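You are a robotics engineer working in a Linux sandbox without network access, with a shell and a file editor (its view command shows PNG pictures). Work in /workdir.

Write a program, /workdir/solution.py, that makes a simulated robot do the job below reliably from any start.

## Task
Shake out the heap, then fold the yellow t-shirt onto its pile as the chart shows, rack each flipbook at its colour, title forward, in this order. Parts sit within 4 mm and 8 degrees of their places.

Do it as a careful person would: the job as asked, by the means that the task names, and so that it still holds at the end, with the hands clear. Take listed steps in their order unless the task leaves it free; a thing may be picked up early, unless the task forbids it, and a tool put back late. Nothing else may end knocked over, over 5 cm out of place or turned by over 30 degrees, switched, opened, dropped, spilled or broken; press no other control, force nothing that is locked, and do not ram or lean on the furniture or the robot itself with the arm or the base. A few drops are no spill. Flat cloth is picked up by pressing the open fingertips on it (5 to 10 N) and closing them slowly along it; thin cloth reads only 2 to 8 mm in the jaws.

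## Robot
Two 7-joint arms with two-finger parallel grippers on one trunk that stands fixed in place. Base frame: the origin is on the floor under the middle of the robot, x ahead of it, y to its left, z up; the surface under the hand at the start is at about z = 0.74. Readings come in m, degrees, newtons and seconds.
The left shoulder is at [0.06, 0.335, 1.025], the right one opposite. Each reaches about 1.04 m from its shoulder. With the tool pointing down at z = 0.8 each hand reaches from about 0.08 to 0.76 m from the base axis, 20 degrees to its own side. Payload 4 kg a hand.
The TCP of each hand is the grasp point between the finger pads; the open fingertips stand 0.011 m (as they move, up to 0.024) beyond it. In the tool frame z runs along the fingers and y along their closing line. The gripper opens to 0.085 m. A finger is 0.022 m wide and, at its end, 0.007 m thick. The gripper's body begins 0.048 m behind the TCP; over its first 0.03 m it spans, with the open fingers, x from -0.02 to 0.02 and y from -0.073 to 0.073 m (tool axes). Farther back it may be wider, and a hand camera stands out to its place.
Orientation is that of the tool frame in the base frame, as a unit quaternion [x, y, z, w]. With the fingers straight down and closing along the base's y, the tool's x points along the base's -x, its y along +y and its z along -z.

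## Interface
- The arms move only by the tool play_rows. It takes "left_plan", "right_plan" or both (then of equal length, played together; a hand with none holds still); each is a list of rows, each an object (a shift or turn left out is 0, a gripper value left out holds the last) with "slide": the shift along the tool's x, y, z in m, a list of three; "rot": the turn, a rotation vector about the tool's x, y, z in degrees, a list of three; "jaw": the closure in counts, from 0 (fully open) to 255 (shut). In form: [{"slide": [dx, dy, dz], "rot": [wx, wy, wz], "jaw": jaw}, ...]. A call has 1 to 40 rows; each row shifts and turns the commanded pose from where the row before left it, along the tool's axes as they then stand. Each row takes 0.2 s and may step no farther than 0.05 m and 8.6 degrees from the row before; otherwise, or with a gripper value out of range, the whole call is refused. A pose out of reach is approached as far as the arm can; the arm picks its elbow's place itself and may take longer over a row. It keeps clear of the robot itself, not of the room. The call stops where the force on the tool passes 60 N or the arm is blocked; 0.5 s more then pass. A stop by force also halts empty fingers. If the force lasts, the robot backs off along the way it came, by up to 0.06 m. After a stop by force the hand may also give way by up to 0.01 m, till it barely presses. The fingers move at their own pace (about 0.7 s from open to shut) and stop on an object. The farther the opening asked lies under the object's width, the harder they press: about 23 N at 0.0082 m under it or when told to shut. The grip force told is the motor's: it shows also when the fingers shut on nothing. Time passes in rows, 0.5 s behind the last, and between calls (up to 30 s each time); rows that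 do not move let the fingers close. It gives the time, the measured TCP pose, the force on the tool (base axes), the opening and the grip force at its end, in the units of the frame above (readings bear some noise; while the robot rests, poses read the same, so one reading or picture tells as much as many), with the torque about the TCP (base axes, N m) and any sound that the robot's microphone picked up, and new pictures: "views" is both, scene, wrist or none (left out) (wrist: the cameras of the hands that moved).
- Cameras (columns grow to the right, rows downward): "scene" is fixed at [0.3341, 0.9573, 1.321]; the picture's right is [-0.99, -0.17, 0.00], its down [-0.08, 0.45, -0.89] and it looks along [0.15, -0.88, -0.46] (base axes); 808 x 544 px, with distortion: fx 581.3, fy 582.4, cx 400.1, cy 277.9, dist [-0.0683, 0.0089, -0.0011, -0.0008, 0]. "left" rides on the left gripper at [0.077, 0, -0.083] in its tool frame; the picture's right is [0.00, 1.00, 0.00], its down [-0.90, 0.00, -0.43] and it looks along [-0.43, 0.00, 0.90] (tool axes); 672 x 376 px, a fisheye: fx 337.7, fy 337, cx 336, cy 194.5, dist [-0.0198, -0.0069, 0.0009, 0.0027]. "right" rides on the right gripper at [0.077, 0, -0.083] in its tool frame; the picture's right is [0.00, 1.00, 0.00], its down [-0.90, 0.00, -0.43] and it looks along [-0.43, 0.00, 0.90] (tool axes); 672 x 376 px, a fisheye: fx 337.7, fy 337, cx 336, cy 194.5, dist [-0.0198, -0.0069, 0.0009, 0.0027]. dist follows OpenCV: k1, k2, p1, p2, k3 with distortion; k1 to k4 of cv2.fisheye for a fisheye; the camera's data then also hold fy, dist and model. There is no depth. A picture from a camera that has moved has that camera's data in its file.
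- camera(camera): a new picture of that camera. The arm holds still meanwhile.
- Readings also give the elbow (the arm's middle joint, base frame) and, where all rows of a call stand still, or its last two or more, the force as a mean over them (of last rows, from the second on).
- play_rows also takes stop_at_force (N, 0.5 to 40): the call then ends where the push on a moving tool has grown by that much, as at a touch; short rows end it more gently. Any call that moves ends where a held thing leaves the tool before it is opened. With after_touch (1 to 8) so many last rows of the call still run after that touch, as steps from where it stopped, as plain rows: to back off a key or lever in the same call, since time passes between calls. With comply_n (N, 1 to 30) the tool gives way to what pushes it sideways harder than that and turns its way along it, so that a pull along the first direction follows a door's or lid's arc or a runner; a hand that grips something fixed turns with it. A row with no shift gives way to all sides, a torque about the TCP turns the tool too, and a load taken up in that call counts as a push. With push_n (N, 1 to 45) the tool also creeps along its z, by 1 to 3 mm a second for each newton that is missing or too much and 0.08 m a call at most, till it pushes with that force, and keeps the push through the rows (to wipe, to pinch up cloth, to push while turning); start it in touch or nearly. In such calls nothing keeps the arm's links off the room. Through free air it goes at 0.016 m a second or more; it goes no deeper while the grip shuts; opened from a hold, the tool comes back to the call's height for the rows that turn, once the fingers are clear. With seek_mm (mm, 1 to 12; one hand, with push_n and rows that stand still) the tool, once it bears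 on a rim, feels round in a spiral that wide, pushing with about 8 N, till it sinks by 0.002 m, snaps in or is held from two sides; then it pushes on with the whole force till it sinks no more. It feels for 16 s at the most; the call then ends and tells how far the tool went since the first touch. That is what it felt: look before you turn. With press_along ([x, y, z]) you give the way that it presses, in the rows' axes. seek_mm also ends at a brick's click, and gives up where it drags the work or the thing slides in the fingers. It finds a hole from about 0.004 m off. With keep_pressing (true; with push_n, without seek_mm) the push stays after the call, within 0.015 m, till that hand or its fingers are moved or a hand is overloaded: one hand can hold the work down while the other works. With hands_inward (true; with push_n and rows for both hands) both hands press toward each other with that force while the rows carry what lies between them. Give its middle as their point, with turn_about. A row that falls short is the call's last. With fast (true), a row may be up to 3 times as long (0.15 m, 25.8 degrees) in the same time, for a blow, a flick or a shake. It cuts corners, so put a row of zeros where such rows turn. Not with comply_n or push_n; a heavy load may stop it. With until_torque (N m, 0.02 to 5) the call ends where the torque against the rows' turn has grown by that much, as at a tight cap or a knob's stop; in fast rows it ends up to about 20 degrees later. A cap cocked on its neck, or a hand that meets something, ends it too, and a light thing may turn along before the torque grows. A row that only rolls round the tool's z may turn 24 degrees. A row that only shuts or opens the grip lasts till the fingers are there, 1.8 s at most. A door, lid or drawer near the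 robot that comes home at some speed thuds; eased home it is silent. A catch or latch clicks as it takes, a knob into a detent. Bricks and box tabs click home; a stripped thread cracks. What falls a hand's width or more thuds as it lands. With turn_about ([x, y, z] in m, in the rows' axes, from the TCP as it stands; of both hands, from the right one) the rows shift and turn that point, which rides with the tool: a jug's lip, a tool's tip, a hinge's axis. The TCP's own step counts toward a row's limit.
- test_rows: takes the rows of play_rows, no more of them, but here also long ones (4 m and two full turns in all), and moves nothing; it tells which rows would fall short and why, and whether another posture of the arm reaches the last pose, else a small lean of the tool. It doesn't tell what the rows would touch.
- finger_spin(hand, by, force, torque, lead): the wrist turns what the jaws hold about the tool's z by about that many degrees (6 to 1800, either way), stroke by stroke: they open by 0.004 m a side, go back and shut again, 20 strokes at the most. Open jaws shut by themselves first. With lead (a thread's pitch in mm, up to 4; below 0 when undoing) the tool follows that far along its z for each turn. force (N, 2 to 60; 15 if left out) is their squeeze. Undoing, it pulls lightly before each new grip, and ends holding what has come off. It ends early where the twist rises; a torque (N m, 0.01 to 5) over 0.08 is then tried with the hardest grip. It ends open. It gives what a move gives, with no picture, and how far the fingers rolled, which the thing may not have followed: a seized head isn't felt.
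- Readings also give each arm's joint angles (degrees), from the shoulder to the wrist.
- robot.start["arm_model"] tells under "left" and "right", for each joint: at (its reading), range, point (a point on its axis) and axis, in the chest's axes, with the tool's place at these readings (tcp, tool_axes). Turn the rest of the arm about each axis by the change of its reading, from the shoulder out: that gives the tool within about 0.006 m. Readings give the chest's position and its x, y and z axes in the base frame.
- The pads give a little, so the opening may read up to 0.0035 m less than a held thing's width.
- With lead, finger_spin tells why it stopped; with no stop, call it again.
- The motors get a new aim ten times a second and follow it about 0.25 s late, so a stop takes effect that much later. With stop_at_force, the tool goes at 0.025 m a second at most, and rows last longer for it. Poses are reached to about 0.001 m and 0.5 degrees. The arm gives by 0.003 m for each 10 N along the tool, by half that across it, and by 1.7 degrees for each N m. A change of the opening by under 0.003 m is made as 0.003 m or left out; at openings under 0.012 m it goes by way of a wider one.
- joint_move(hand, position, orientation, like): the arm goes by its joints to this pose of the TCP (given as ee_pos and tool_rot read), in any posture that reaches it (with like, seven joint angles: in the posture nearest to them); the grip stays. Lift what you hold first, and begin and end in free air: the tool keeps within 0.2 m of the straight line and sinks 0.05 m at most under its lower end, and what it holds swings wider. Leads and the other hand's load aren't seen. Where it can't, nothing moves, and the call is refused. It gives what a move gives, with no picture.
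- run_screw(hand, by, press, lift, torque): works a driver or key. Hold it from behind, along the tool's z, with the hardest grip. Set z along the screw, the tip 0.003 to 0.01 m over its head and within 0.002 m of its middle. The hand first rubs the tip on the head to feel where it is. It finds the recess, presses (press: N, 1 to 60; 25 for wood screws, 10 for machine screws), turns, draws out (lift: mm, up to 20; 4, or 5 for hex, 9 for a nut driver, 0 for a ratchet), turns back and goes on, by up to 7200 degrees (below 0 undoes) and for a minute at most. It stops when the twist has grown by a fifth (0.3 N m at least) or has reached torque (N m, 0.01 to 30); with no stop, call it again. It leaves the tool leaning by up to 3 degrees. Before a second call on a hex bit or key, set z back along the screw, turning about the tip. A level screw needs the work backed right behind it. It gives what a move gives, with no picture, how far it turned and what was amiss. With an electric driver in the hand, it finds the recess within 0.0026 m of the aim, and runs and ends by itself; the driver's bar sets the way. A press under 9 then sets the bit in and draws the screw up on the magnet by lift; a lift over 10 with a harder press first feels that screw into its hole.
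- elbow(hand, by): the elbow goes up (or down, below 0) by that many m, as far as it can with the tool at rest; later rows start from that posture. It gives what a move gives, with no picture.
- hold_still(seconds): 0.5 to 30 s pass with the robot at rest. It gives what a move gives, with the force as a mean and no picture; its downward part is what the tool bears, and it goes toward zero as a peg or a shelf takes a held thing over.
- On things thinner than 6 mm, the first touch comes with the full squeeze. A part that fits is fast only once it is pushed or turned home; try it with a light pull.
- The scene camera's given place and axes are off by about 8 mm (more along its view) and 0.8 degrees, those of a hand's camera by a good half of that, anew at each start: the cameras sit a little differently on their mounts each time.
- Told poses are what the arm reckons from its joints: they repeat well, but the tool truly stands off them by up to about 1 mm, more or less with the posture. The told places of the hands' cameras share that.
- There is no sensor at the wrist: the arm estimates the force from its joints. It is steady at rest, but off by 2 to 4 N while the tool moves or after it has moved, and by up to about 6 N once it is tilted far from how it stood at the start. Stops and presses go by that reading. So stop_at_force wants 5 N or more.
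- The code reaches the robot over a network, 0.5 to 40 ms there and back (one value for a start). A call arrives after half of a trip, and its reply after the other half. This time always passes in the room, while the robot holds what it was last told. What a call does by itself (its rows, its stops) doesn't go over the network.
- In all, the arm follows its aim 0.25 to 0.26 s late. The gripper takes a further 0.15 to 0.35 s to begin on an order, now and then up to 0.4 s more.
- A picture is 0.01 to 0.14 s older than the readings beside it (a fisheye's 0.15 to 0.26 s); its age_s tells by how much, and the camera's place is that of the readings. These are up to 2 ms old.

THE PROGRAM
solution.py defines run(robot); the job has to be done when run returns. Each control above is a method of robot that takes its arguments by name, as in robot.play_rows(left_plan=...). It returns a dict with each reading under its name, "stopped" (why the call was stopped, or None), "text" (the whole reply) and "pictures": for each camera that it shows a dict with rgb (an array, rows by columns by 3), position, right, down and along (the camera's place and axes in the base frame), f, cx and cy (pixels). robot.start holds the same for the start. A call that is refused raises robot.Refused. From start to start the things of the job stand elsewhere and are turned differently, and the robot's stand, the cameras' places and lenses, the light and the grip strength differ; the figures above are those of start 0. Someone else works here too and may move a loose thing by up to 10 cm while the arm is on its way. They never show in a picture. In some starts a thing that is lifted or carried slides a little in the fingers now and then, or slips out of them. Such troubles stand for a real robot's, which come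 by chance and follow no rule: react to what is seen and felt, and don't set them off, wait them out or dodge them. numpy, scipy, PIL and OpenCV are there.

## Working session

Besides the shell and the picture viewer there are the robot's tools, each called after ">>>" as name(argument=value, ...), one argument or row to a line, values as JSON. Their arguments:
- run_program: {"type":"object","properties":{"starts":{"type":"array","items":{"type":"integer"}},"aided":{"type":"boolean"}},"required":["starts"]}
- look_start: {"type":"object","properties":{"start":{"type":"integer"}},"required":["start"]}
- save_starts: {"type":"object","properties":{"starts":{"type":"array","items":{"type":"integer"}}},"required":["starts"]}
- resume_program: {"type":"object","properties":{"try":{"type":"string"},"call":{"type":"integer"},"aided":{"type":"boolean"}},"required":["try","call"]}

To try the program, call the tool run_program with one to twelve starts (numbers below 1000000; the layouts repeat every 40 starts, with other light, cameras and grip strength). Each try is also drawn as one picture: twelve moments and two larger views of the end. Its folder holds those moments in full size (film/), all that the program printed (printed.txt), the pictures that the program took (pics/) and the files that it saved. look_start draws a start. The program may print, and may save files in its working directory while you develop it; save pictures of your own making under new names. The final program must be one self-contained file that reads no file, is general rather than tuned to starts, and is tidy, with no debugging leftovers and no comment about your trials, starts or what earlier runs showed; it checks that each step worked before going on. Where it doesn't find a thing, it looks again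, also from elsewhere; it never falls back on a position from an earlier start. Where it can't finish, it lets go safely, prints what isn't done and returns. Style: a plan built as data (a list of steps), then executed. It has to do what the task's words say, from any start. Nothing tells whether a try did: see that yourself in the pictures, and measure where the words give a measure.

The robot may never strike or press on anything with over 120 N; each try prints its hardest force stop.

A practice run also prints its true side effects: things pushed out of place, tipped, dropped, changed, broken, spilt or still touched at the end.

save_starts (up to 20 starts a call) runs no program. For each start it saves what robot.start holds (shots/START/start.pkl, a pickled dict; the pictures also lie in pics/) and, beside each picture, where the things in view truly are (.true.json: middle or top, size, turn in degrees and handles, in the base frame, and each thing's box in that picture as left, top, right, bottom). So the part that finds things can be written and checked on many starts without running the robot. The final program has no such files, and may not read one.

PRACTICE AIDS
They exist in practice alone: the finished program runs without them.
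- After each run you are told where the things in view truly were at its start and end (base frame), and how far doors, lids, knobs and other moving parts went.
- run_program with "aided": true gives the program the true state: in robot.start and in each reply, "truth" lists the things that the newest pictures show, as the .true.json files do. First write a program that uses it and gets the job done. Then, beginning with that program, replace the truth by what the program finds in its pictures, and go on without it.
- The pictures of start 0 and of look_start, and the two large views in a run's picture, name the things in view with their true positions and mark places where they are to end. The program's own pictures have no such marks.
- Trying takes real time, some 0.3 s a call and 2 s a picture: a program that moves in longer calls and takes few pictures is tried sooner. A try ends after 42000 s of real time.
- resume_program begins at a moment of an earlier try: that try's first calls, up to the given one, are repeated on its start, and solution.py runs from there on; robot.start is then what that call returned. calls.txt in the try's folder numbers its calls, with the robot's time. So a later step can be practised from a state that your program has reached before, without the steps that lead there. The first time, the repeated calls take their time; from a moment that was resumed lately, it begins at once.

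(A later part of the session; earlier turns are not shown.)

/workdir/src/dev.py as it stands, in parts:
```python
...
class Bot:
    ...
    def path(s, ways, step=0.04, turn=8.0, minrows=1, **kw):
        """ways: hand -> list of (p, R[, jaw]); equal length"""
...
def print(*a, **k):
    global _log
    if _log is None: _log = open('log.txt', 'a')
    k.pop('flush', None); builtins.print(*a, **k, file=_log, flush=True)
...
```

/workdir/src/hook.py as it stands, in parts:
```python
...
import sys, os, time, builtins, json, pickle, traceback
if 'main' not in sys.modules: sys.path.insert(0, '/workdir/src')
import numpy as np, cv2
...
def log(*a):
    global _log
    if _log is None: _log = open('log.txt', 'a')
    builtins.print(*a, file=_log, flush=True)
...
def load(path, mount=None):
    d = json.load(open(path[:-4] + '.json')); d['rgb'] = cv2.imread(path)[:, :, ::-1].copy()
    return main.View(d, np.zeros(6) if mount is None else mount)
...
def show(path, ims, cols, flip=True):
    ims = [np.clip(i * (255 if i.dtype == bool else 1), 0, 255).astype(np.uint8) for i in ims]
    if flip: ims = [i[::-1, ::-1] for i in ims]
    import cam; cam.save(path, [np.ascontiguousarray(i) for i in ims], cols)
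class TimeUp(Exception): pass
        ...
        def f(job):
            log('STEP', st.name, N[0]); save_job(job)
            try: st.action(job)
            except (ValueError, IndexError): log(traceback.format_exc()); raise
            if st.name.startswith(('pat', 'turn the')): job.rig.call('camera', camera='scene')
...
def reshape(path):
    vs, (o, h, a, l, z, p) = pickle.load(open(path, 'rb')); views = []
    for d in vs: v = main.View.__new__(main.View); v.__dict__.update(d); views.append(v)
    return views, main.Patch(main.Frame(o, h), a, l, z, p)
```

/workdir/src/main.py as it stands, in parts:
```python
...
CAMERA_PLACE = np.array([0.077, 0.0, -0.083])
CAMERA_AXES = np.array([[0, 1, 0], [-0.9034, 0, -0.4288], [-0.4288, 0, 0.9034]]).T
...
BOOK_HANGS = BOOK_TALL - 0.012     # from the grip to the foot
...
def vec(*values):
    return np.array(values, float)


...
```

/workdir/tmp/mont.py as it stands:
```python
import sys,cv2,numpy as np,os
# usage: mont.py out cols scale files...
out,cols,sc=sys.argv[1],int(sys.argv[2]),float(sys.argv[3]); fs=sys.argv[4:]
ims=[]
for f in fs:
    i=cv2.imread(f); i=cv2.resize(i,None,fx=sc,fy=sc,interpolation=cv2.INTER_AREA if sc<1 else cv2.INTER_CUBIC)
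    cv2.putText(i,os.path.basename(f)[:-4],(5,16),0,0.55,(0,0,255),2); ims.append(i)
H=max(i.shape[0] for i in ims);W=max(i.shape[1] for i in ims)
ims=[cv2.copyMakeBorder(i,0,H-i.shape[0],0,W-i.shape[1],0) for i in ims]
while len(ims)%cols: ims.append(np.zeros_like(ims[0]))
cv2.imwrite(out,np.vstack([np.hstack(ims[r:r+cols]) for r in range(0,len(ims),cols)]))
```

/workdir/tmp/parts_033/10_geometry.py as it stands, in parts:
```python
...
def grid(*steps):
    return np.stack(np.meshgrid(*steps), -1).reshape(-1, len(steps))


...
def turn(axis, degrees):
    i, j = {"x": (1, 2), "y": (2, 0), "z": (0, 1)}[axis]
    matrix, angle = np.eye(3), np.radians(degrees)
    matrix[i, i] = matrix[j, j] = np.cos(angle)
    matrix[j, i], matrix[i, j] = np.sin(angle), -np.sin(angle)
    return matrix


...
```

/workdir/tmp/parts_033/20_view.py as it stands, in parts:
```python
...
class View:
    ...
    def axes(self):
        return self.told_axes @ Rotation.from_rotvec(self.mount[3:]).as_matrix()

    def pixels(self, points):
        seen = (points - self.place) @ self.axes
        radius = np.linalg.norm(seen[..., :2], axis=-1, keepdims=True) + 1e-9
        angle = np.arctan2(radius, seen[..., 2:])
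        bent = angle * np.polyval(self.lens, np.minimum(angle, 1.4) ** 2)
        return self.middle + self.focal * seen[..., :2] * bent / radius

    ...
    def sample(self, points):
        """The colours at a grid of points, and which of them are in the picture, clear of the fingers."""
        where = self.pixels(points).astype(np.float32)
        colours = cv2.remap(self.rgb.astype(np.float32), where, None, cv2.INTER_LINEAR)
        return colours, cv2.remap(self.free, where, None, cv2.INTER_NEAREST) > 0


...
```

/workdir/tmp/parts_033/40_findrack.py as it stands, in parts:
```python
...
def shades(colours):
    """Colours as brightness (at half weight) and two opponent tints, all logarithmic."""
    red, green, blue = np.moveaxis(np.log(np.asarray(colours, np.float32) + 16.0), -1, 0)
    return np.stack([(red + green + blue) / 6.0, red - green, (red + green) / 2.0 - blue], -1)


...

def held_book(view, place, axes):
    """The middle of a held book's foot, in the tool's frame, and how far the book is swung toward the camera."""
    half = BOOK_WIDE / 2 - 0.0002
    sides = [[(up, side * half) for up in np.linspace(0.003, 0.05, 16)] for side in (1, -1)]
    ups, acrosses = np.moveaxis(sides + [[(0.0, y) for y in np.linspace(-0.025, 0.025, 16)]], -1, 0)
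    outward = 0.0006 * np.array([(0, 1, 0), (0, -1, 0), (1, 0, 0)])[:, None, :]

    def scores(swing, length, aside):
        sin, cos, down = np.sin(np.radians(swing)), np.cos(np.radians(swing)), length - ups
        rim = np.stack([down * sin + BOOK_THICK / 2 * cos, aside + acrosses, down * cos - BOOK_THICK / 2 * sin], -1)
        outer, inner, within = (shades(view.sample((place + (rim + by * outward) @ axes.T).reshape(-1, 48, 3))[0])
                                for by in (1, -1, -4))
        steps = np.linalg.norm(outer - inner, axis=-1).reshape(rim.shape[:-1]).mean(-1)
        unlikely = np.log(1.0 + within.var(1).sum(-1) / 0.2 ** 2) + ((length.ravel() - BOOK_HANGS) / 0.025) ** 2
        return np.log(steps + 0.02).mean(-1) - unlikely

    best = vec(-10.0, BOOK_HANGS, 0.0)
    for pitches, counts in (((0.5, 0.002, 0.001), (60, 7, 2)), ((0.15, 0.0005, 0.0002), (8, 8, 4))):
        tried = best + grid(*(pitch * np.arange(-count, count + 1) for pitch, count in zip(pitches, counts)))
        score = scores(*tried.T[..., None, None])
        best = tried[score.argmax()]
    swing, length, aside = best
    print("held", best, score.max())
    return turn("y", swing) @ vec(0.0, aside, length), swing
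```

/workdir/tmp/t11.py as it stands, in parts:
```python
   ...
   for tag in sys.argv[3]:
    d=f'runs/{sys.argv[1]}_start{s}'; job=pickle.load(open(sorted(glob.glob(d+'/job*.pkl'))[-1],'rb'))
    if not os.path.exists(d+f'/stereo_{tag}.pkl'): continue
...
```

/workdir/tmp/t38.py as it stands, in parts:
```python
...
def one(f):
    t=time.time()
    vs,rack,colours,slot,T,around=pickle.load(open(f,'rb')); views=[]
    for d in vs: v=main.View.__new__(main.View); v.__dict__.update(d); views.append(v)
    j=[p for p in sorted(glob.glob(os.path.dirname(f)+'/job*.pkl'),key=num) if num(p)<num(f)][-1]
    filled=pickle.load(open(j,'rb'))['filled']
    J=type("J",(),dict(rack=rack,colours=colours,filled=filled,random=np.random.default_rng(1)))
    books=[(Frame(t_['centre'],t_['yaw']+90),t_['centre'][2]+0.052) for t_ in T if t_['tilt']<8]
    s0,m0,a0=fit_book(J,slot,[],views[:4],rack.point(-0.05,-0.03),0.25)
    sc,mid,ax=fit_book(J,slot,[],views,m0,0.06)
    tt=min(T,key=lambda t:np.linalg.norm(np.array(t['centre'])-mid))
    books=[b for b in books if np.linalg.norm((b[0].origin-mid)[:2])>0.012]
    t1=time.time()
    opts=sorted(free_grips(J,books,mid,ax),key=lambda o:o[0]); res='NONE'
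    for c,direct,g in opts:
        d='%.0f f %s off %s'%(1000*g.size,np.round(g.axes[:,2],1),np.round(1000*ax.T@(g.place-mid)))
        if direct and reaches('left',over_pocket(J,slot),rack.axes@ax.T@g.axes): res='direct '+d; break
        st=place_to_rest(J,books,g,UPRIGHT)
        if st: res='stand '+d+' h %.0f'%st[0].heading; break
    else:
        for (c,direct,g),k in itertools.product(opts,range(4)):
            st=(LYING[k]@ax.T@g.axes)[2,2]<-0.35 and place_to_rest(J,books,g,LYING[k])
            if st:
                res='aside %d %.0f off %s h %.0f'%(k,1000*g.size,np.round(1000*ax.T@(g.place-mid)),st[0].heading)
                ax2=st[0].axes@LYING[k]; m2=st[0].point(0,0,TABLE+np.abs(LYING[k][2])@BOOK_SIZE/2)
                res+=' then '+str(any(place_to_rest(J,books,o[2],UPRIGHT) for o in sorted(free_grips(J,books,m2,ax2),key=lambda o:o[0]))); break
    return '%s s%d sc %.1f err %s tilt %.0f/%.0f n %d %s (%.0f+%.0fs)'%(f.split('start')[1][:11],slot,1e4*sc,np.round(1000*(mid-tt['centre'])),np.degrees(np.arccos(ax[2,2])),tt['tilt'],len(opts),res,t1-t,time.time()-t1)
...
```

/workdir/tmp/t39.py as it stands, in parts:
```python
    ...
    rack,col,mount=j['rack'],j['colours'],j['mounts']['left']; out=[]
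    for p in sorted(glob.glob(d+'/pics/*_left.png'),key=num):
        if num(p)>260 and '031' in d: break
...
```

View /workdir/tmp/m.png

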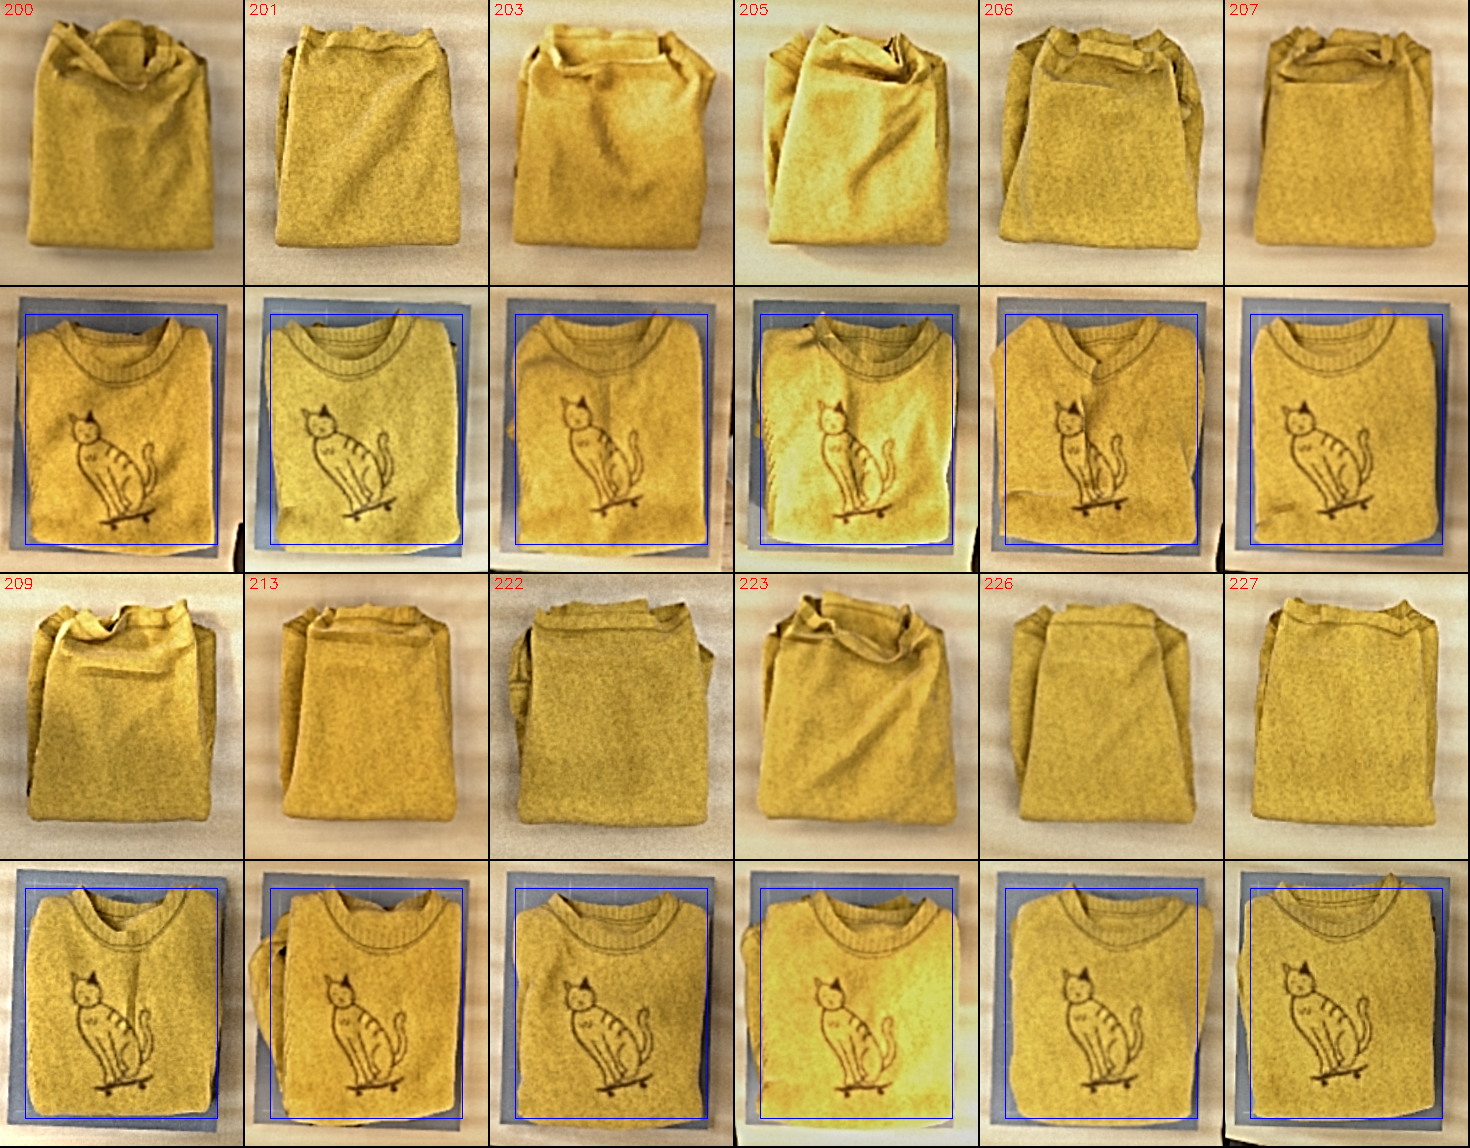

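```bash
cd /workdir; grep -v TRUTH runs/033_start209/log.txt | grep -B12 -m2 "fell short of its place" | cut -c1-330 | grep -v -E "hold_still|camera" ; echo; for s in 200 201 203 205 206 207 209 213 222 223 226 227; do echo $s $(grep -h "^load" runs/033_start$s/log.txt | tr -d '[]' | awk '{print $4}'); done; grep -v TRUTH runs/033_start206/log.txt | grep -E "^(fit|short|held|STEP|Trouble|stand|aside)" | sed -n '12,80p' | cut -c1-140
```

```text
held [-5.8     0.086   0.0006] -1.5546551766455174
307 play_rows  follow<seat_book<carry_book<rack_book<execute t 531.9 real 3  
       l [0.5385 0.167  0.9234] F [-0.3, 4.8, 26.8] op 0.0561 30.0 q [21, 29, 2, 92, 2, 52, -21]
308 play_rows  follow<carry_book<rack_book<execute<run t 535.6 real 6  
       l [0.3145 0.2462 0.8637] F [3.2, 7.3, 30.0] op 0.0561 29.8 q [20, 11, 0, 136, 3, 29, -22]
309 play_rows  follow<move<carry_book<rack_book<execute t 537.0 real 3 stopped in row 1 (left hand): the force on the tool changed by as much as was asked; the commanded pose now lies on the row's line, as far along as the tool got {'stopped in row 1 (left hand)': "the force on the tool changed by as much as was asked; the comma
       l [0.3138 0.2453 0.8488] F [1.1, -0.2, -0.9] op 0.0561 29.6 q [20, 14, 0, 138, 2, 25, -22]
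310 play_rows  jaws<let_book_go<carry_book<rack_book<execute t 538.1 real 2  
       l [0.3137 0.2455 0.8494] F [0.7, -0.4, 0.1] op 0.0651 0.0 q [20, 14, 0, 138, 2, 25, -22]
311 play_rows  follow<let_book_go<carry_book<rack_book<execute t 539.7 real 1  
       l [0.3135 0.2451 0.9294] F [0.8, 1.2, -1.3] op 0.0852 0.0 q [19, 2, 0, 130, 2, 45, -21]
Trouble at 'rack the book of pocket 6': the left hand fell short of its place
--
349 play_rows  jaws<take_book<put_book<rack_by_grip<<genexpr> t 627.7 real 2  
       l [0.3939 0.2453 0.7833] F [0.7, 1.2, -0.1] op 0.0561 30.4 q [17, 30, 2, 133, 3, 9, -18]
350 play_rows  follow<move<take_book<put_book<rack_by_grip t 628.4 real 1  
       l [0.3927 0.2446 0.8085] F [-0.1, 0.6, -0.8] op 0.0561 29.7 q [16, 25, 1, 132, 3, 15, -17]
load [-0.9 -0.5 -2.5]
351 play_rows  follow<move<put_book<rack_by_grip<<genexpr> t 630.5 real 3  
       l [0.3926 0.2446 1.0106] F [0.4, 0.4, -0.6] op 0.0561 29.3 q [15, 2, 0, 112, 1, 58, -15]
   REFUSED joint_move travel<put_book<rack_by_grip<<genexpr><rack_fallen_book joint_move was refused: it found no way there; nothing moved
352 play_rows  follow<move<travel<put_book<rack_by_grip t 634.6 real 6  
       l [ 0.4532 -0.0364  1.0083] F [2.5, 0.6, -0.5] op 0.0561 29.8 q [68, 52, -11, 120, 107, 102, -169]
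353 play_rows  follow<put_book<rack_by_grip<<genexpr><rack_fallen_book t 635.8 real 2  {'left hand out of reach, approached as far as the arm can': 'row 3 (row 3: joint 6, 7 at its end (1 is at the shoulder); short by 0.008 m and 0.0 degrees)'}
       l [ 0.454  -0.0375  0.895 ] F [2.6, 0.1, -0.2] op 0.0561 29.4 q [60, 73, -22, 114, 114, 118, -176]
Trouble at 'rack the book of pocket 6': the left hand fell short of its place

200 -2.2 -1.4 -2.1 -2.2 -1.9 -2.2 -1.7 -1.9 -2.4
201 0.2 -1.1 -1.4 -1.2 -0.6 -3.7
203 -0.8 -2.6 -1.4 -1.2 -2.7 -1.8 -0.8 -0.3
205 -4.9 -1. -1.6 -3.2 -2.8 -2.4
206 -2. -3.1 0.9 -3.3 -2.9 -0.3 0.7 -2.7 -0.2
207 -3.1 -5.1 -2.5 -1.4 -1.7 -1.9 -0.4 -0.5
209 -1. -1.5 -1.3 -2.6 -1.1 1.9 -2.5 0.2 -1. -2.1
213 -4.8 -3.1 -2.1 -2.6 -1.4 -2.7
222 -2.1 -3. 0. -2.7 -0.3 -1.7
223 -4. -2.9 -4.3 -4.9 -2.4 -3.
226 -1.5 -3. 0.3 -0.7 -1.3 -1.4
227 1.6 -2.2 0.3 -1. -0.2 0.2
STEP rack the book of pocket 1 189
held [-9.35    0.094   0.0012] -0.20081389106214048
short 0 0 0.0122000000000001
held [-8.95    0.0945  0.0008] -0.37656591296195985
short 0 1.7 0.012000000000000122
held [-8.85    0.0935  0.001 ] -0.31533151731491094
short 0 -1.7 0.012500000000000067
held [-8.85    0.0935  0.0008] -0.3336287872552872
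short 2.5 0 0.014700000000000046
held [-9.15    0.0935  0.001 ] -0.3697282807588578
short -2.5 0 -0.0010999999999998789
STEP rack the book of pocket 2 227
held [-7.8     0.091   0.0008] -0.6108568933963776
short 0 0 0.000500000000000167
STEP rack the book of pocket 3 245
held [-20.65     0.099    0.0018] -1.2587137809038165
short 0 0 0.0013000000000000789
STEP rack the book of pocket 4 263
held [-7.3     0.09    0.0008] -0.5704500597655773
short 0 0 0.002100000000000102
STEP rack the book of pocket 5 281
held [-2.65    0.0915  0.0008] -0.7682627762943506
short 0 0 0.000200000000000089
STEP rack the book of pocket 6 299
held [-8.45    0.0925  0.001 ] -0.8306045501768589
short 0 0 -0.00039999999999995595
STEP check the rack 317
Trouble at 'check the rack': 2 of the pockets lack their books
STEP rack the book of pocket 1 322
fit -2.0153973726096304e-06 [0.4964 0.3888 0.7968] [-124.6056    7.3636  -44.7719]
fit 3.227585914430721e-05 [0.4911 0.3844 0.7983] [-102.1318   12.7554  -29.7161]
Trouble at 'rack the book of pocket 1': the book is not to be seen
STEP rack the book of pocket 1 354
fit 1.5700045962169484e-06 [0.5074 0.4067 0.8344] [99.8819 11.9298 19.6509]
fit 2.2878507789971763e-05 [0.4935 0.3791 0.804 ] [-96.9427  15.8561 -30.2183]
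Trouble at 'rack the book of pocket 1': the book is not to be seen
STEP rack the book of pocket 1 386
fit -3.044951919644562e-05 [0.4932 0.3888 0.7971] [-125.6625    7.7286  -14.7344]
fit 3.081983473796163e-05 [0.4903 0.3846 0.798 ] [-101.0847   13.0517  -28.5331]
Trouble at 'rack the book of pocket 1': the book is not to be seen
STEP rack the book of pocket 2 418
STEP rack the book of pocket 3 421
fit 0.0007049258417971879 [0.4769 0.3878 0.8278] [-173.1897   17.4382    7.4044]
fit 0.0006401655904082177 [0.4769 0.3885 0.8275] [-176.982    17.5814    5.7796]
Trouble at 'rack the book of pocket 3': the left hand fell short of its place
STEP rack the book of pocket 3 461
fit 0.0006173433055546677 [0.5313 0.4851 0.7495] [-95.2133  86.181  179.8176]
fit 0.0009505321042262312 [0.5314 0.4842 0.7497] [ -80.5611   86.9679 -164.9173]
stand [0.5353 0.5253 0.7626] [ 0.0052 -0.0868 -0.9962] [0.6214 0.1143 0.    ] -0.05295693323689639
held [-8.85    0.094   0.0014] -0.6378995624125003
short 0 0 -0.0014999999999998348
STEP rack the book of pocket 4 517
STEP rack the book of pocket 5 520
STEP rack the book of pocket 6 523
STEP check the rack 526
STEP take the hands clear 529
```

```bash
cd /workdir; grep -v TRUTH runs/033_start206/log.txt | awk '$1==245{p=1} $1==264{p=0} p' | cut -c1-250 | grep -v -E "hold_still|camera"; cat > tmp/pic.py <<'E'
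"""pictures taken at given logged call numbers: run start n1,n2,..."""
import sys,glob,re,os,subprocess
d=f'/workdir/runs/{sys.argv[1]}_start{sys.argv[2]}'
cams=[(int(l.split()[0]),l.split()[2]) for l in open(d+'/log.txt') if re.match(r'\d+ camera',l)]
def num(p): return int(re.findall(r'\d+',os.path.basename(p))[0])
out=[]
for n in map(int,sys.argv[3].split(',')):
    c=[x for x in cams if x[0]>=n][0]; k=[x for x in cams if x[1]==c[1]].index(c)
    ps=[p for p in sorted(glob.glob(d+f'/pics/*_{c[1]}.png'),key=num) if num(p)>0]
    out.append(ps[k])
print(' '.join(out))
E
python3 tmp/mont.py tmp/m.png 3 0.95 $(python3 tmp/pic.py 033 206 197,246,255,264,291,318)
```

```text
245 play_rows  follow<let_book_go<carry_book<rack_book<execute t 417.1 real 2  
       l [0.4979 0.3173 0.9295] F [-0.4, -1.1, -0.4] op 0.0853 0.0 q [0, 20, -2, 106, 1, 46, -3]
STEP rack the book of pocket 3 245
246 joint_move  travel<look_down<look_at_rack<rack_book<execute t 418.4 real 1  
       l [0.5069 0.354  1.0023] F [1.0, -3.5, -1.1] op 0.0853 0.1 q [-7, 6, -3, 115, -3, 34, 7]
249 joint_move  travel<look_down<find_standing_book<rack_book<execute t 421.5 real 2  
       l [0.3365 0.3534 1.0024] F [1.3, -2.9, 0.0] op 0.0853 0.0 q [-6, -19, 2, 136, -4, 38, 10]
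252 joint_move  travel<take_book<carry_book<rack_book<execute t 424.2 real 1  
       l [0.3112 0.3114 0.9702] F [0.4, -1.1, 1.0] op 0.0853 0.0 q [3, -3, -1, 125, 0, 57, -4]
253 play_rows  follow<take_book<carry_book<rack_book<execute t 425.4 real 1  
       l [0.3111 0.3126 0.8805] F [0.3, -3.0, 0.6] op 0.07 0.0 q [3, 8, -1, 135, 0, 36, -4]
254 play_rows  follow<move<take_book<carry_book<rack_book t 427.4 real 2  
       l [0.3115 0.3126 0.8413] F [0.6, -0.5, 0.8] op 0.07 0.0 q [3, 15, -1, 139, 1, 26, -4]
255 play_rows  jaws<take_book<carry_book<rack_book<execute t 429.0 real 2  
       l [0.3114 0.3126 0.8415] F [0.5, -0.4, 0.7] op 0.0561 40.5 q [3, 15, -1, 139, 0, 26, -4]
256 play_rows  follow<move<take_book<carry_book<rack_book t 429.9 real 1  
       l [0.3113 0.3121 0.8671] F [2.4, -1.3, 1.5] op 0.0561 23.9 q [3, 10, -1, 137, 1, 32, -5]
load [2.1 1.7 0.9]
257 play_rows  follow<carry_book<rack_book<execute<run t 433.0 real 4  
       l [0.5411 0.3921 0.9667] F [-3.6, -1.4, 0.0] op 0.0561 41.0 q [-4, 28, 6, 85, -3, 67, 10]
held [-20.65     0.099    0.0018] -1.2587137809038165
260 play_rows  follow<seat_book<carry_book<rack_book<execute t 436.2 real 3  
       l [0.5426 0.3938 0.9016] F [1.1, -4.0, 6.1] op 0.0561 41.2 q [-9, 22, 2, 113, -10, 25, 18]
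261 play_rows  follow<move<seat_book<carry_book<rack_book t 437.7 real 3  
       l [0.5444 0.394  0.8773] F [1.3, -5.0, 10.7] op 0.0561 40.7 q [-9, 25, 1, 115, -10, 20, 19]
short 0 0 0.0013000000000000789
262 play_rows  jaws<let_book_go<carry_book<rack_book<execute t 439.3 real 2  
       l [0.5448 0.3942 0.8768] F [-1.0, -2.5, 1.5] op 0.0653 0.1 q [-9, 25, 0, 115, -10, 20, 19]
263 play_rows  follow<let_book_go<carry_book<rack_book<execute t 440.9 real 1  
       l [0.5421 0.3943 0.9512] F [1.3, -3.0, 0.7] op 0.0853 0.0 q [-8, 17, 3, 109, -8, 34, 16]
STEP rack the book of pocket 4 263
```

View /workdir/tmp/m.png

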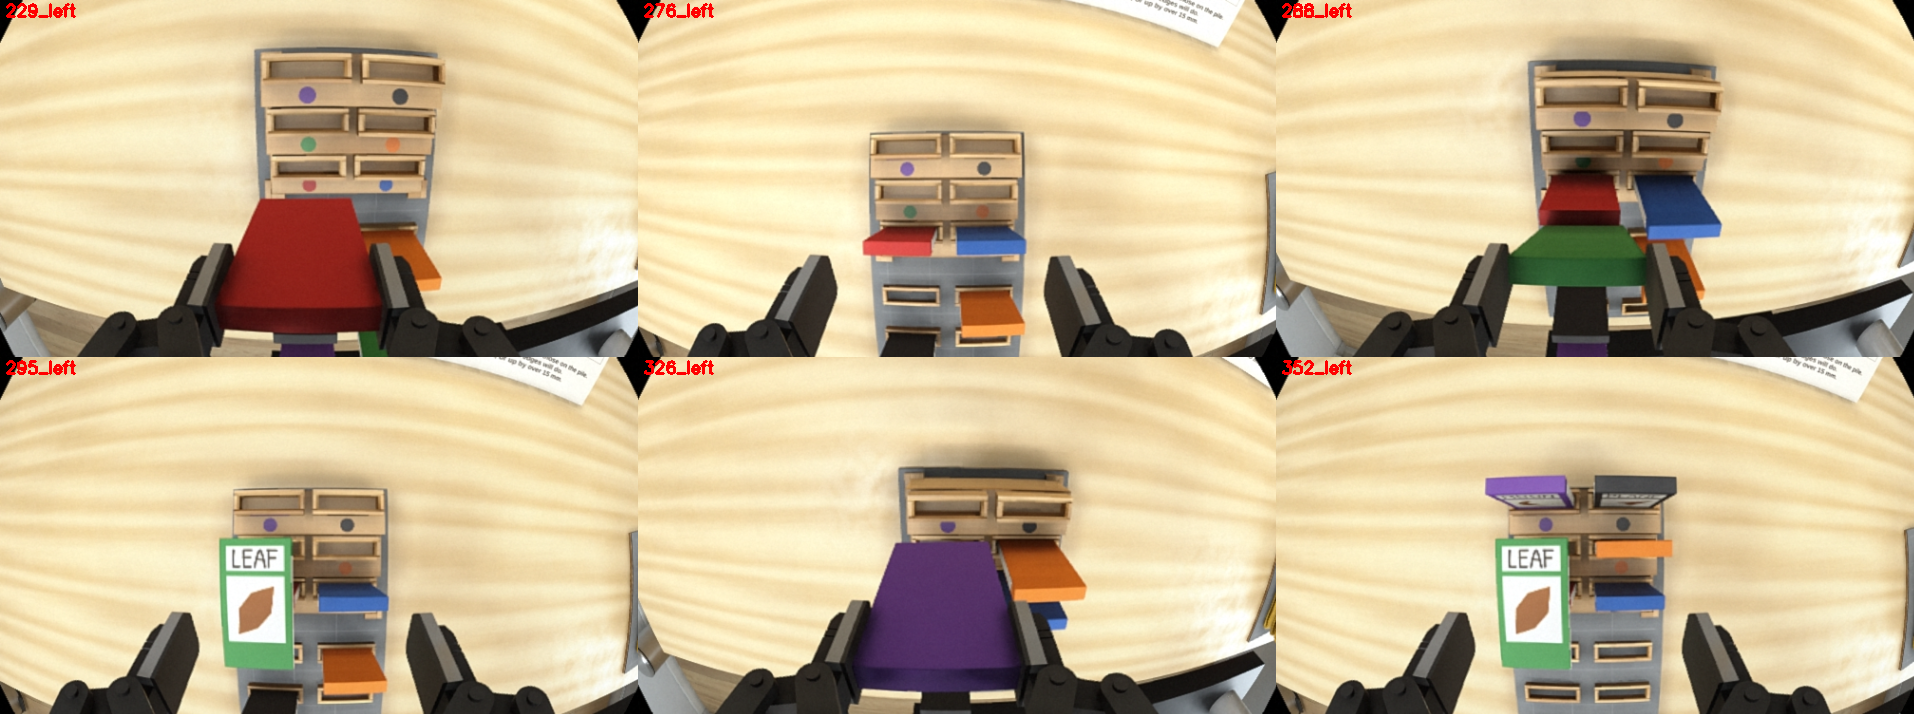

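```bash
cd /workdir; grep -v TRUTH runs/033_start209/log.txt | awk '$1==300{p=1} $1==308{p=0} p' | cut -c1-150 | grep -v -E "hold_still"; for d in runs/03[03]_start*; do echo ${d#runs/} $(grep -h "^held" $d/log.txt | tr -d '[]' | awk '{printf "%.0f/%.0f/%.1f ", $2, $3*1000, $5}'); done; python3 tmp/mont.py tmp/m.png 3 0.95 $(python3 tmp/pic.py 033 209 299,305,313)
```

```text
300 play_rows  follow<take_book<carry_book<rack_book<execute t 520.2 real 1  
       l [0.3152 0.2461 0.8805] F [0.6, 1.3, -0.6] op 0.0693 0.0 q [21, 8, 2, 135, 2, 33, -22]
301 play_rows  follow<move<take_book<carry_book<rack_book t 523.0 real 2  
       l [0.3152 0.2451 0.841 ] F [1.2, -0.1, 0.4] op 0.0693 0.0 q [22, 15, 2, 139, 2, 22, -22]
302 play_rows  jaws<take_book<carry_book<rack_book<execute t 524.8 real 2  
       l [0.3149 0.2452 0.8411] F [-0.2, 1.0, 0.0] op 0.0561 29.9 q [22, 15, 2, 139, 2, 23, -23]
303 play_rows  follow<move<take_book<carry_book<rack_book t 525.7 real 1  
       l [0.3144 0.2462 0.8669] F [2.1, 2.4, 1.3] op 0.0561 23.2 q [21, 10, 2, 136, 2, 30, -22]
load [1.5 1.1 1.9]
304 play_rows  follow<carry_book<rack_book<execute<run t 529.0 real 4  
       l [0.5344 0.1637 1.0078] F [1.8, -1.0, -1.3] op 0.0561 29.5 q [21, 25, 2, 81, 1, 70, -19]
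306 camera left look<seat_book<carry_book<rack_book<execute t 530.0 real 1  
held [-5.8     0.086   0.0006] -1.5546551766455174
307 play_rows  follow<seat_book<carry_book<rack_book<execute t 531.9 real 3  
       l [0.5385 0.167  0.9234] F [-0.3, 4.8, 26.8] op 0.0561 30.0 q [21, 29, 2, 92, 2, 52, -21]
030_start122 -9/92/-0.3 -8/92/-0.7 -3/90/-0.6 -9/91/-0.5 5/92/-0.6 -5/93/-0.6
030_start128 -8/92/-0.3 -8/90/-0.6 -6/91/-0.8 -8/91/-0.7 1/88/-0.7 -8/90/-1.1
030_start135 -9/92/-0.2 -8/92/-0.6 -7/93/-0.8 -7/88/-0.6 -8/91/-0.6 -8/92/-0.9
030_start136 -9/92/-0.3 -8/90/-0.5 -8/94/-0.8 -8/92/-0.6 -8/89/-0.7 -8/91/-1.0
030_start137 -9/93/-0.0 -8/91/-0.4 -8/91/-0.7 -8/90/-0.6 -7/89/-0.6 -8/90/-0.8
030_start139 -9/93/-0.1 -8/92/-0.5 -8/91/-0.6 -6/88/-0.6 -8/90/-0.6 -7/90/-0.7
030_start140 -9/93/-0.2 -9/92/-0.8 -9/92/-0.9 -8/90/-0.7 -9/90/-0.8 -12/94/-1.2
030_start150 -8/98/-0.2 -8/90/-0.4 -6/92/-0.7 -8/90/-0.7 -1/90/-0.5 -8/90/-1.0
030_start151 -9/94/-0.3 -9/93/-0.7 -9/91/-0.9 -8/92/-0.6 -8/90/-0.8 -9/94/-1.1
030_start154 -8/93/-0.2 -8/92/-0.6 -8/90/-0.6 -8/90/-0.6 -8/90/-0.6 -8/92/-0.9
030_start155 -9/94/-0.3 -8/94/-0.7 -9/91/-0.9 -7/92/-0.8 -9/90/-0.8 -7/87/-1.0
030_start157 -8/92/-0.1 -8/94/-0.3 -9/93/-0.2 -8/92/-0.6 -8/90/-0.8 -8/88/-0.5 -8/88/-0.8 -8/92/-1.1
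033_start200 -10/94/-0.6 -8/96/-1.0 -8/90/-0.7 -8/90/-0.8 -8/92/-1.2 -31/92/-1.3
033_start201 -9/92/-0.3 -10/92/-0.4 -8/93/-0.5 -7/90/-0.7 -7/90/-0.6 -8/92/-0.6 -8/90/-1.0
033_start203 -8/91/-0.2 -9/94/-0.6 -8/90/-0.7 -8/92/-0.7 -8/90/-0.7 -10/94/-0.9
033_start205 -9/93/-0.1 -8/90/-0.5 -7/91/-0.7 -7/89/-0.5 -8/90/-0.7 -9/92/-0.9
033_start206 -9/94/-0.2 -9/94/-0.4 -9/94/-0.3 -9/94/-0.3 -9/94/-0.4 -8/91/-0.6 -21/99/-1.3 -7/90/-0.6 -3/92/-0.8 -8/92/-0.8 -9/94/-0.6
033_start207 -8/92/-0.3 -8/91/-0.7 -6/97/-1.0 -8/90/-0.8 -2/94/-0.8 -8/92/-1.3
033_start209 -9/94/-0.3 -9/93/-0.7 -10/95/-0.7 -6/94/-0.8 -6/94/-1.0 -8/92/-0.6 5/96/-0.8 -6/86/-1.6 -8/89/-1.0
033_start213 -9/94/-0.3 -8/92/-0.7 -9/90/-0.9 -8/92/-0.8 -8/91/-0.8 -8/91/-1.1
033_start222 -8/94/-0.3 -8/92/-0.7 -6/95/-0.9 -7/91/-0.7 -8/93/-0.8 -8/92/-1.1
033_start223 -9/92/-0.3 -8/92/-0.6 -9/92/-0.9 -9/94/-0.8 -8/90/-0.9 -9/92/-1.0
033_start226 -8/92/-0.1 -9/92/-0.5 -9/92/-0.8 -8/90/-0.6 -8/88/-0.8 -8/92/-1.0
033_start227 -9/94/-0.4 -8/92/-0.6 -9/94/-0.8 -8/90/-0.7 -8/90/-0.7 -9/91/-1.1
```

View /workdir/tmp/m.png

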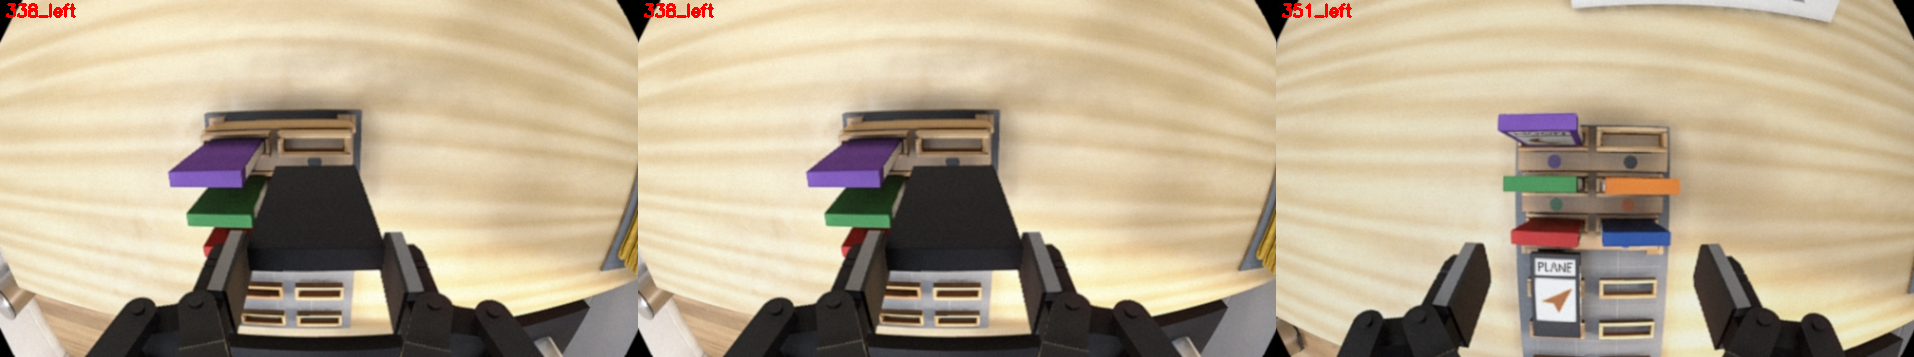

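```bash
cd /workdir
cd src; cat > /tmp/e2.py <<'E'
s=open('parts/40_findrack.py').read()
a=s.index('def held_book')
s=s[:a]+'''def held_book(view, place, axes):
    """The middle of a held book's foot, in the tool's frame, and how far the book is swung toward the camera."""
    back, side, top = BOOK_SIZE / 2 - (0, 0.0002, 0)
    across, along = np.linspace(-0.022, 0.022, 10), np.linspace(0.003 - top, 0.015, 10)
    rims = np.array([grid(back, side, along), grid(back, -side, along), grid(back, across, -top),
                     grid(back, across, top), grid(-back, across, top)])
    outward = np.array([(0, 1, 0), (0, -1, 0), (1, 0, 0), (-0.5, 0, 0.5), (-1, 0, 0)])[:, None]
    face = grid(back, (-0.022, 0.0, 0.022), np.linspace(0.008 - top, top - 0.004, 7))

    def in_tool(spots, swing, length, aside, offset):
        thick, wide, tall = spots.reshape(-1, 3).T
        sin, cos, down = np.sin(np.radians(swing)), np.cos(np.radians(swing)), length - top - tall
        return np.stack([down * sin + (thick + offset) * cos, aside + wide, down * cos - (thick + offset) * sin], -1)

    def scores(tried, reach):
        outer, inner, within = (shades(view.sample(place + in_tool(spots, *tried.T[..., None]) @ axes.T)[0])
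                                for spots in (rims + reach * outward, rims - reach * outward, face))
        steps = np.linalg.norm(outer - inner, axis=-1).reshape(len(tried), len(rims), -1).mean(-1)
        unlikely = np.log(1.0 + within.var(1).sum(-1) / 0.2 ** 2) + (tried[:, 3] / 0.012) ** 2
        return np.log(steps + 0.02) @ (0.25, 0.25, 0.25, 0.125, 0.125) - unlikely

    best = vec(-10.0, BOOK_HANGS + 0.01, 0.0, 0.0)
    for reach, pitches, counts in ((0.0012, (0.8, 0.0015, 0.0015, 0.004), (45, 14, 1, 1)),
                                   (0.0008, (0.5, 0.001, 0.0005, 0.0015), (8, 6, 2, 3)),
                                   (0.0006, (0.15, 0.0004, 0.0002, 0.0005), (7, 5, 3, 3))):
        tried = best + grid(*(pitch * np.arange(-count, count + 1) for pitch, count in zip(pitches, counts)))
        score = scores(tried, reach)
        best = tried[score.argmax()]
    print("held", best, score.max())
    return in_tool(vec(0.0, 0.0, -top), *best)[0], best[0]
'''
open('parts/40_findrack.py','w').write(s)
E
python3 /tmp/e2.py; python3 build.py; cd ..
cat > tmp/t40.py <<'E'
"""re-run held_book on logged pictures: run starts"""
import sys,glob,pickle,os,time,re
sys.path.insert(0,'/workdir/src')
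import numpy as np, main
from hook import *
L=[]; main.print=lambda *a:L.append(a)
def num(p): return int(re.findall(r'\d+',os.path.basename(p))[0])
ims=[]
for s in sys.argv[2].split(','):
    d=f'runs/{sys.argv[1]}_start{s}'
    mount=pickle.load(open(sorted(glob.glob(d+'/job*.pkl'),key=num)[-1],'rb'))['mounts']['left']
    cams=[l for l in open(d+'/log.txt') if re.match(r'\d+ camera left',l)]
    ps=[p for p in sorted(glob.glob(d+'/pics/*_left.png'),key=num) if num(p)>0]; out=[]
    old=[l.replace('[',' ').replace(']',' ').split()[1:] for l in open(d+'/log.txt') if l.startswith('held')]
    for (l,p),o in zip([(l,p) for l,p in zip(cams,ps) if 'seat_book' in l],old):
        v=load(p,mount); axes=v.told_axes@CAMERA_AXES.T; place=v.told_place-axes@CAMERA_PLACE
        t=time.time(); foot,swing=held_book(v,place,axes); b,sc=L[-1][1:]
        of=turn('y',float(o[0]))@vec(0,float(o[2]),float(o[1])); df=1000*(turn('y',-swing)@(foot-of))
        out.append('%.0f/%.0f/%.0f/%.1f(%.1f,%.0f)'%(b[0],1000*b[1],1000*b[3],sc,df[0],df[2]))
        if np.abs(df).max()>4.5 or abs(df[0])>2:
            im=v.rgb.copy(); R=turn('y',swing)
            for x in (-1,1):
                c=[place+axes@(foot+R@vec(x*0.006,y*0.028,-u)) for y,u in ((-1,0),(1,0),(1,0.104),(-1,0.104))]
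                cv2.polylines(im,[np.round(v.pixels(np.array(c))).astype(np.int32)],True,(0,255,255) if x>0 else (255,0,255),1)
            im=np.ascontiguousarray(im[130:,190:490]); cv2.putText(im,f'{s} {len(out)}',(3,14),0,0.5,(255,0,0),1); ims.append(im)
    print(s,' '.join(out),'%.1fs'%(time.time()-t))
if ims: show('tmp/m.png',ims[:18],6,flip=False)
E
python3 tmp/t40.py 033 200,201,203,205,206,207,209,213,222,223,226,227
```

```text
200 -8/94/-2/-0.7(1.9,-0) -8/98/0/-1.0(0.2,3) -8/94/0/-0.8(0.5,3) -8/93/0/-1.0(0.3,3) -8/94/0/-1.2(0.6,2) -31/95/2/-1.2(0.7,4) 0.7s
201 -8/93/-1/-0.5(1.4,1) -9/93/-0/-0.5(0.9,1) -8/94/0/-0.6(0.8,1) -8/93/1/-0.9(0.4,2) -7/94/0/-0.7(0.9,4) -8/93/0/-0.7(0.7,1) -8/93/0/-1.0(0.6,3) 0.8s
203 -8/92/1/-0.5(1.3,1) -8/94/0/-0.7(2.2,-0) -8/93/2/-0.9(1.0,4) -7/93/1/-0.7(1.9,2) -8/92/2/-0.8(1.6,2) -8/93/-0/-1.0(2.4,-1) 0.9s
205 -8/92/-1/-0.4(0.9,-1) -8/93/-0/-0.6(-0.1,2) -8/93/0/-0.8(-0.3,2) -7/92/0/-0.6(-0.2,3) -8/92/0/-0.8(-0.2,2) -8/92/-1/-0.9(0.2,1) 0.8s
206 -8/93/-2/-0.5(0.9,-1) -8/93/-2/-0.4(0.2,-2) -8/92/-2/-0.4(0.1,-1) -8/93/-2/-0.4(0.1,-1) -8/93/-2/-0.4(0.5,-1) -8/92/0/-0.7(-0.2,1) -25/119/5/-1.2(-2.4,21) -7/93/-0/-0.7(-0.0,3) -2/92/-1/-0.9(0.0,0) -8/92/-2/-0.9(-0.4,-0) -8/94/-2/-0.7(0.4,-0) 0.7s
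207 -8/93/0/-0.5(1.6,1) -8/93/1/-0.8(0.8,2) -6/98/-0/-1.0(1.1,1) -7/94/0/-0.8(0.9,4) -1/93/-0/-1.0(1.4,-1) -7/94/-0/-1.2(1.9,3) 0.7s
209 -8/94/-1/-0.5(1.0,0) -8/94/-2/-0.8(1.3,1) -8/93/-1/-0.7(1.7,-2) -4/93/-2/-0.9(1.9,-1) -5/93/-1/-1.0(1.1,-1) -7/93/1/-0.7(1.2,1) 5/99/0/-0.9(0.3,3) -2/100/2/-1.1(7.6,15) -5/82/-2/-1.1(3.6,-7) 1.1s
213 -8/93/-2/-0.5(-0.0,-0) -8/94/-1/-0.8(-1.2,2) -9/92/-1/-1.0(-0.9,1) -7/94/-2/-0.8(-0.5,2) -8/94/-0/-0.9(-1.1,3) -8/93/-1/-1.2(-0.6,2) 0.7s
222 -8/94/-1/-0.6(0.1,0) -8/94/-1/-0.8(-0.2,1) -7/101/-1/-0.9(-2.3,6) -8/93/-0/-0.8(-0.7,2) -8/94/-2/-0.9(-0.3,1) -7/94/-2/-1.1(-0.3,2) 0.7s
223 -8/92/-0/-0.5(0.4,0) -8/93/-0/-0.8(-0.3,2) -8/92/-1/-1.0(0.8,0) -7/94/-2/-0.8(1.3,1) -8/91/-0/-0.9(-0.7,2) -8/94/-1/-1.1(0.4,2) 0.8s
226 -8/92/0/-0.4(0.6,-0) -8/93/0/-0.6(1.2,1) -8/93/-0/-0.9(0.9,2) -7/92/0/-0.7(1.0,1) -8/94/-0/-0.9(-0.9,5) -8/93/0/-1.0(0.3,1) 0.7s
227 -8/93/-2/-0.5(-0.3,-1) -8/93/-1/-0.7(-0.8,0) -8/92/-2/-1.0(-0.5,-1) -8/93/-1/-0.8(-1.1,3) -9/92/-0/-0.8(-1.6,2) -8/93/-2/-1.1(-0.8,2) 0.7s
```

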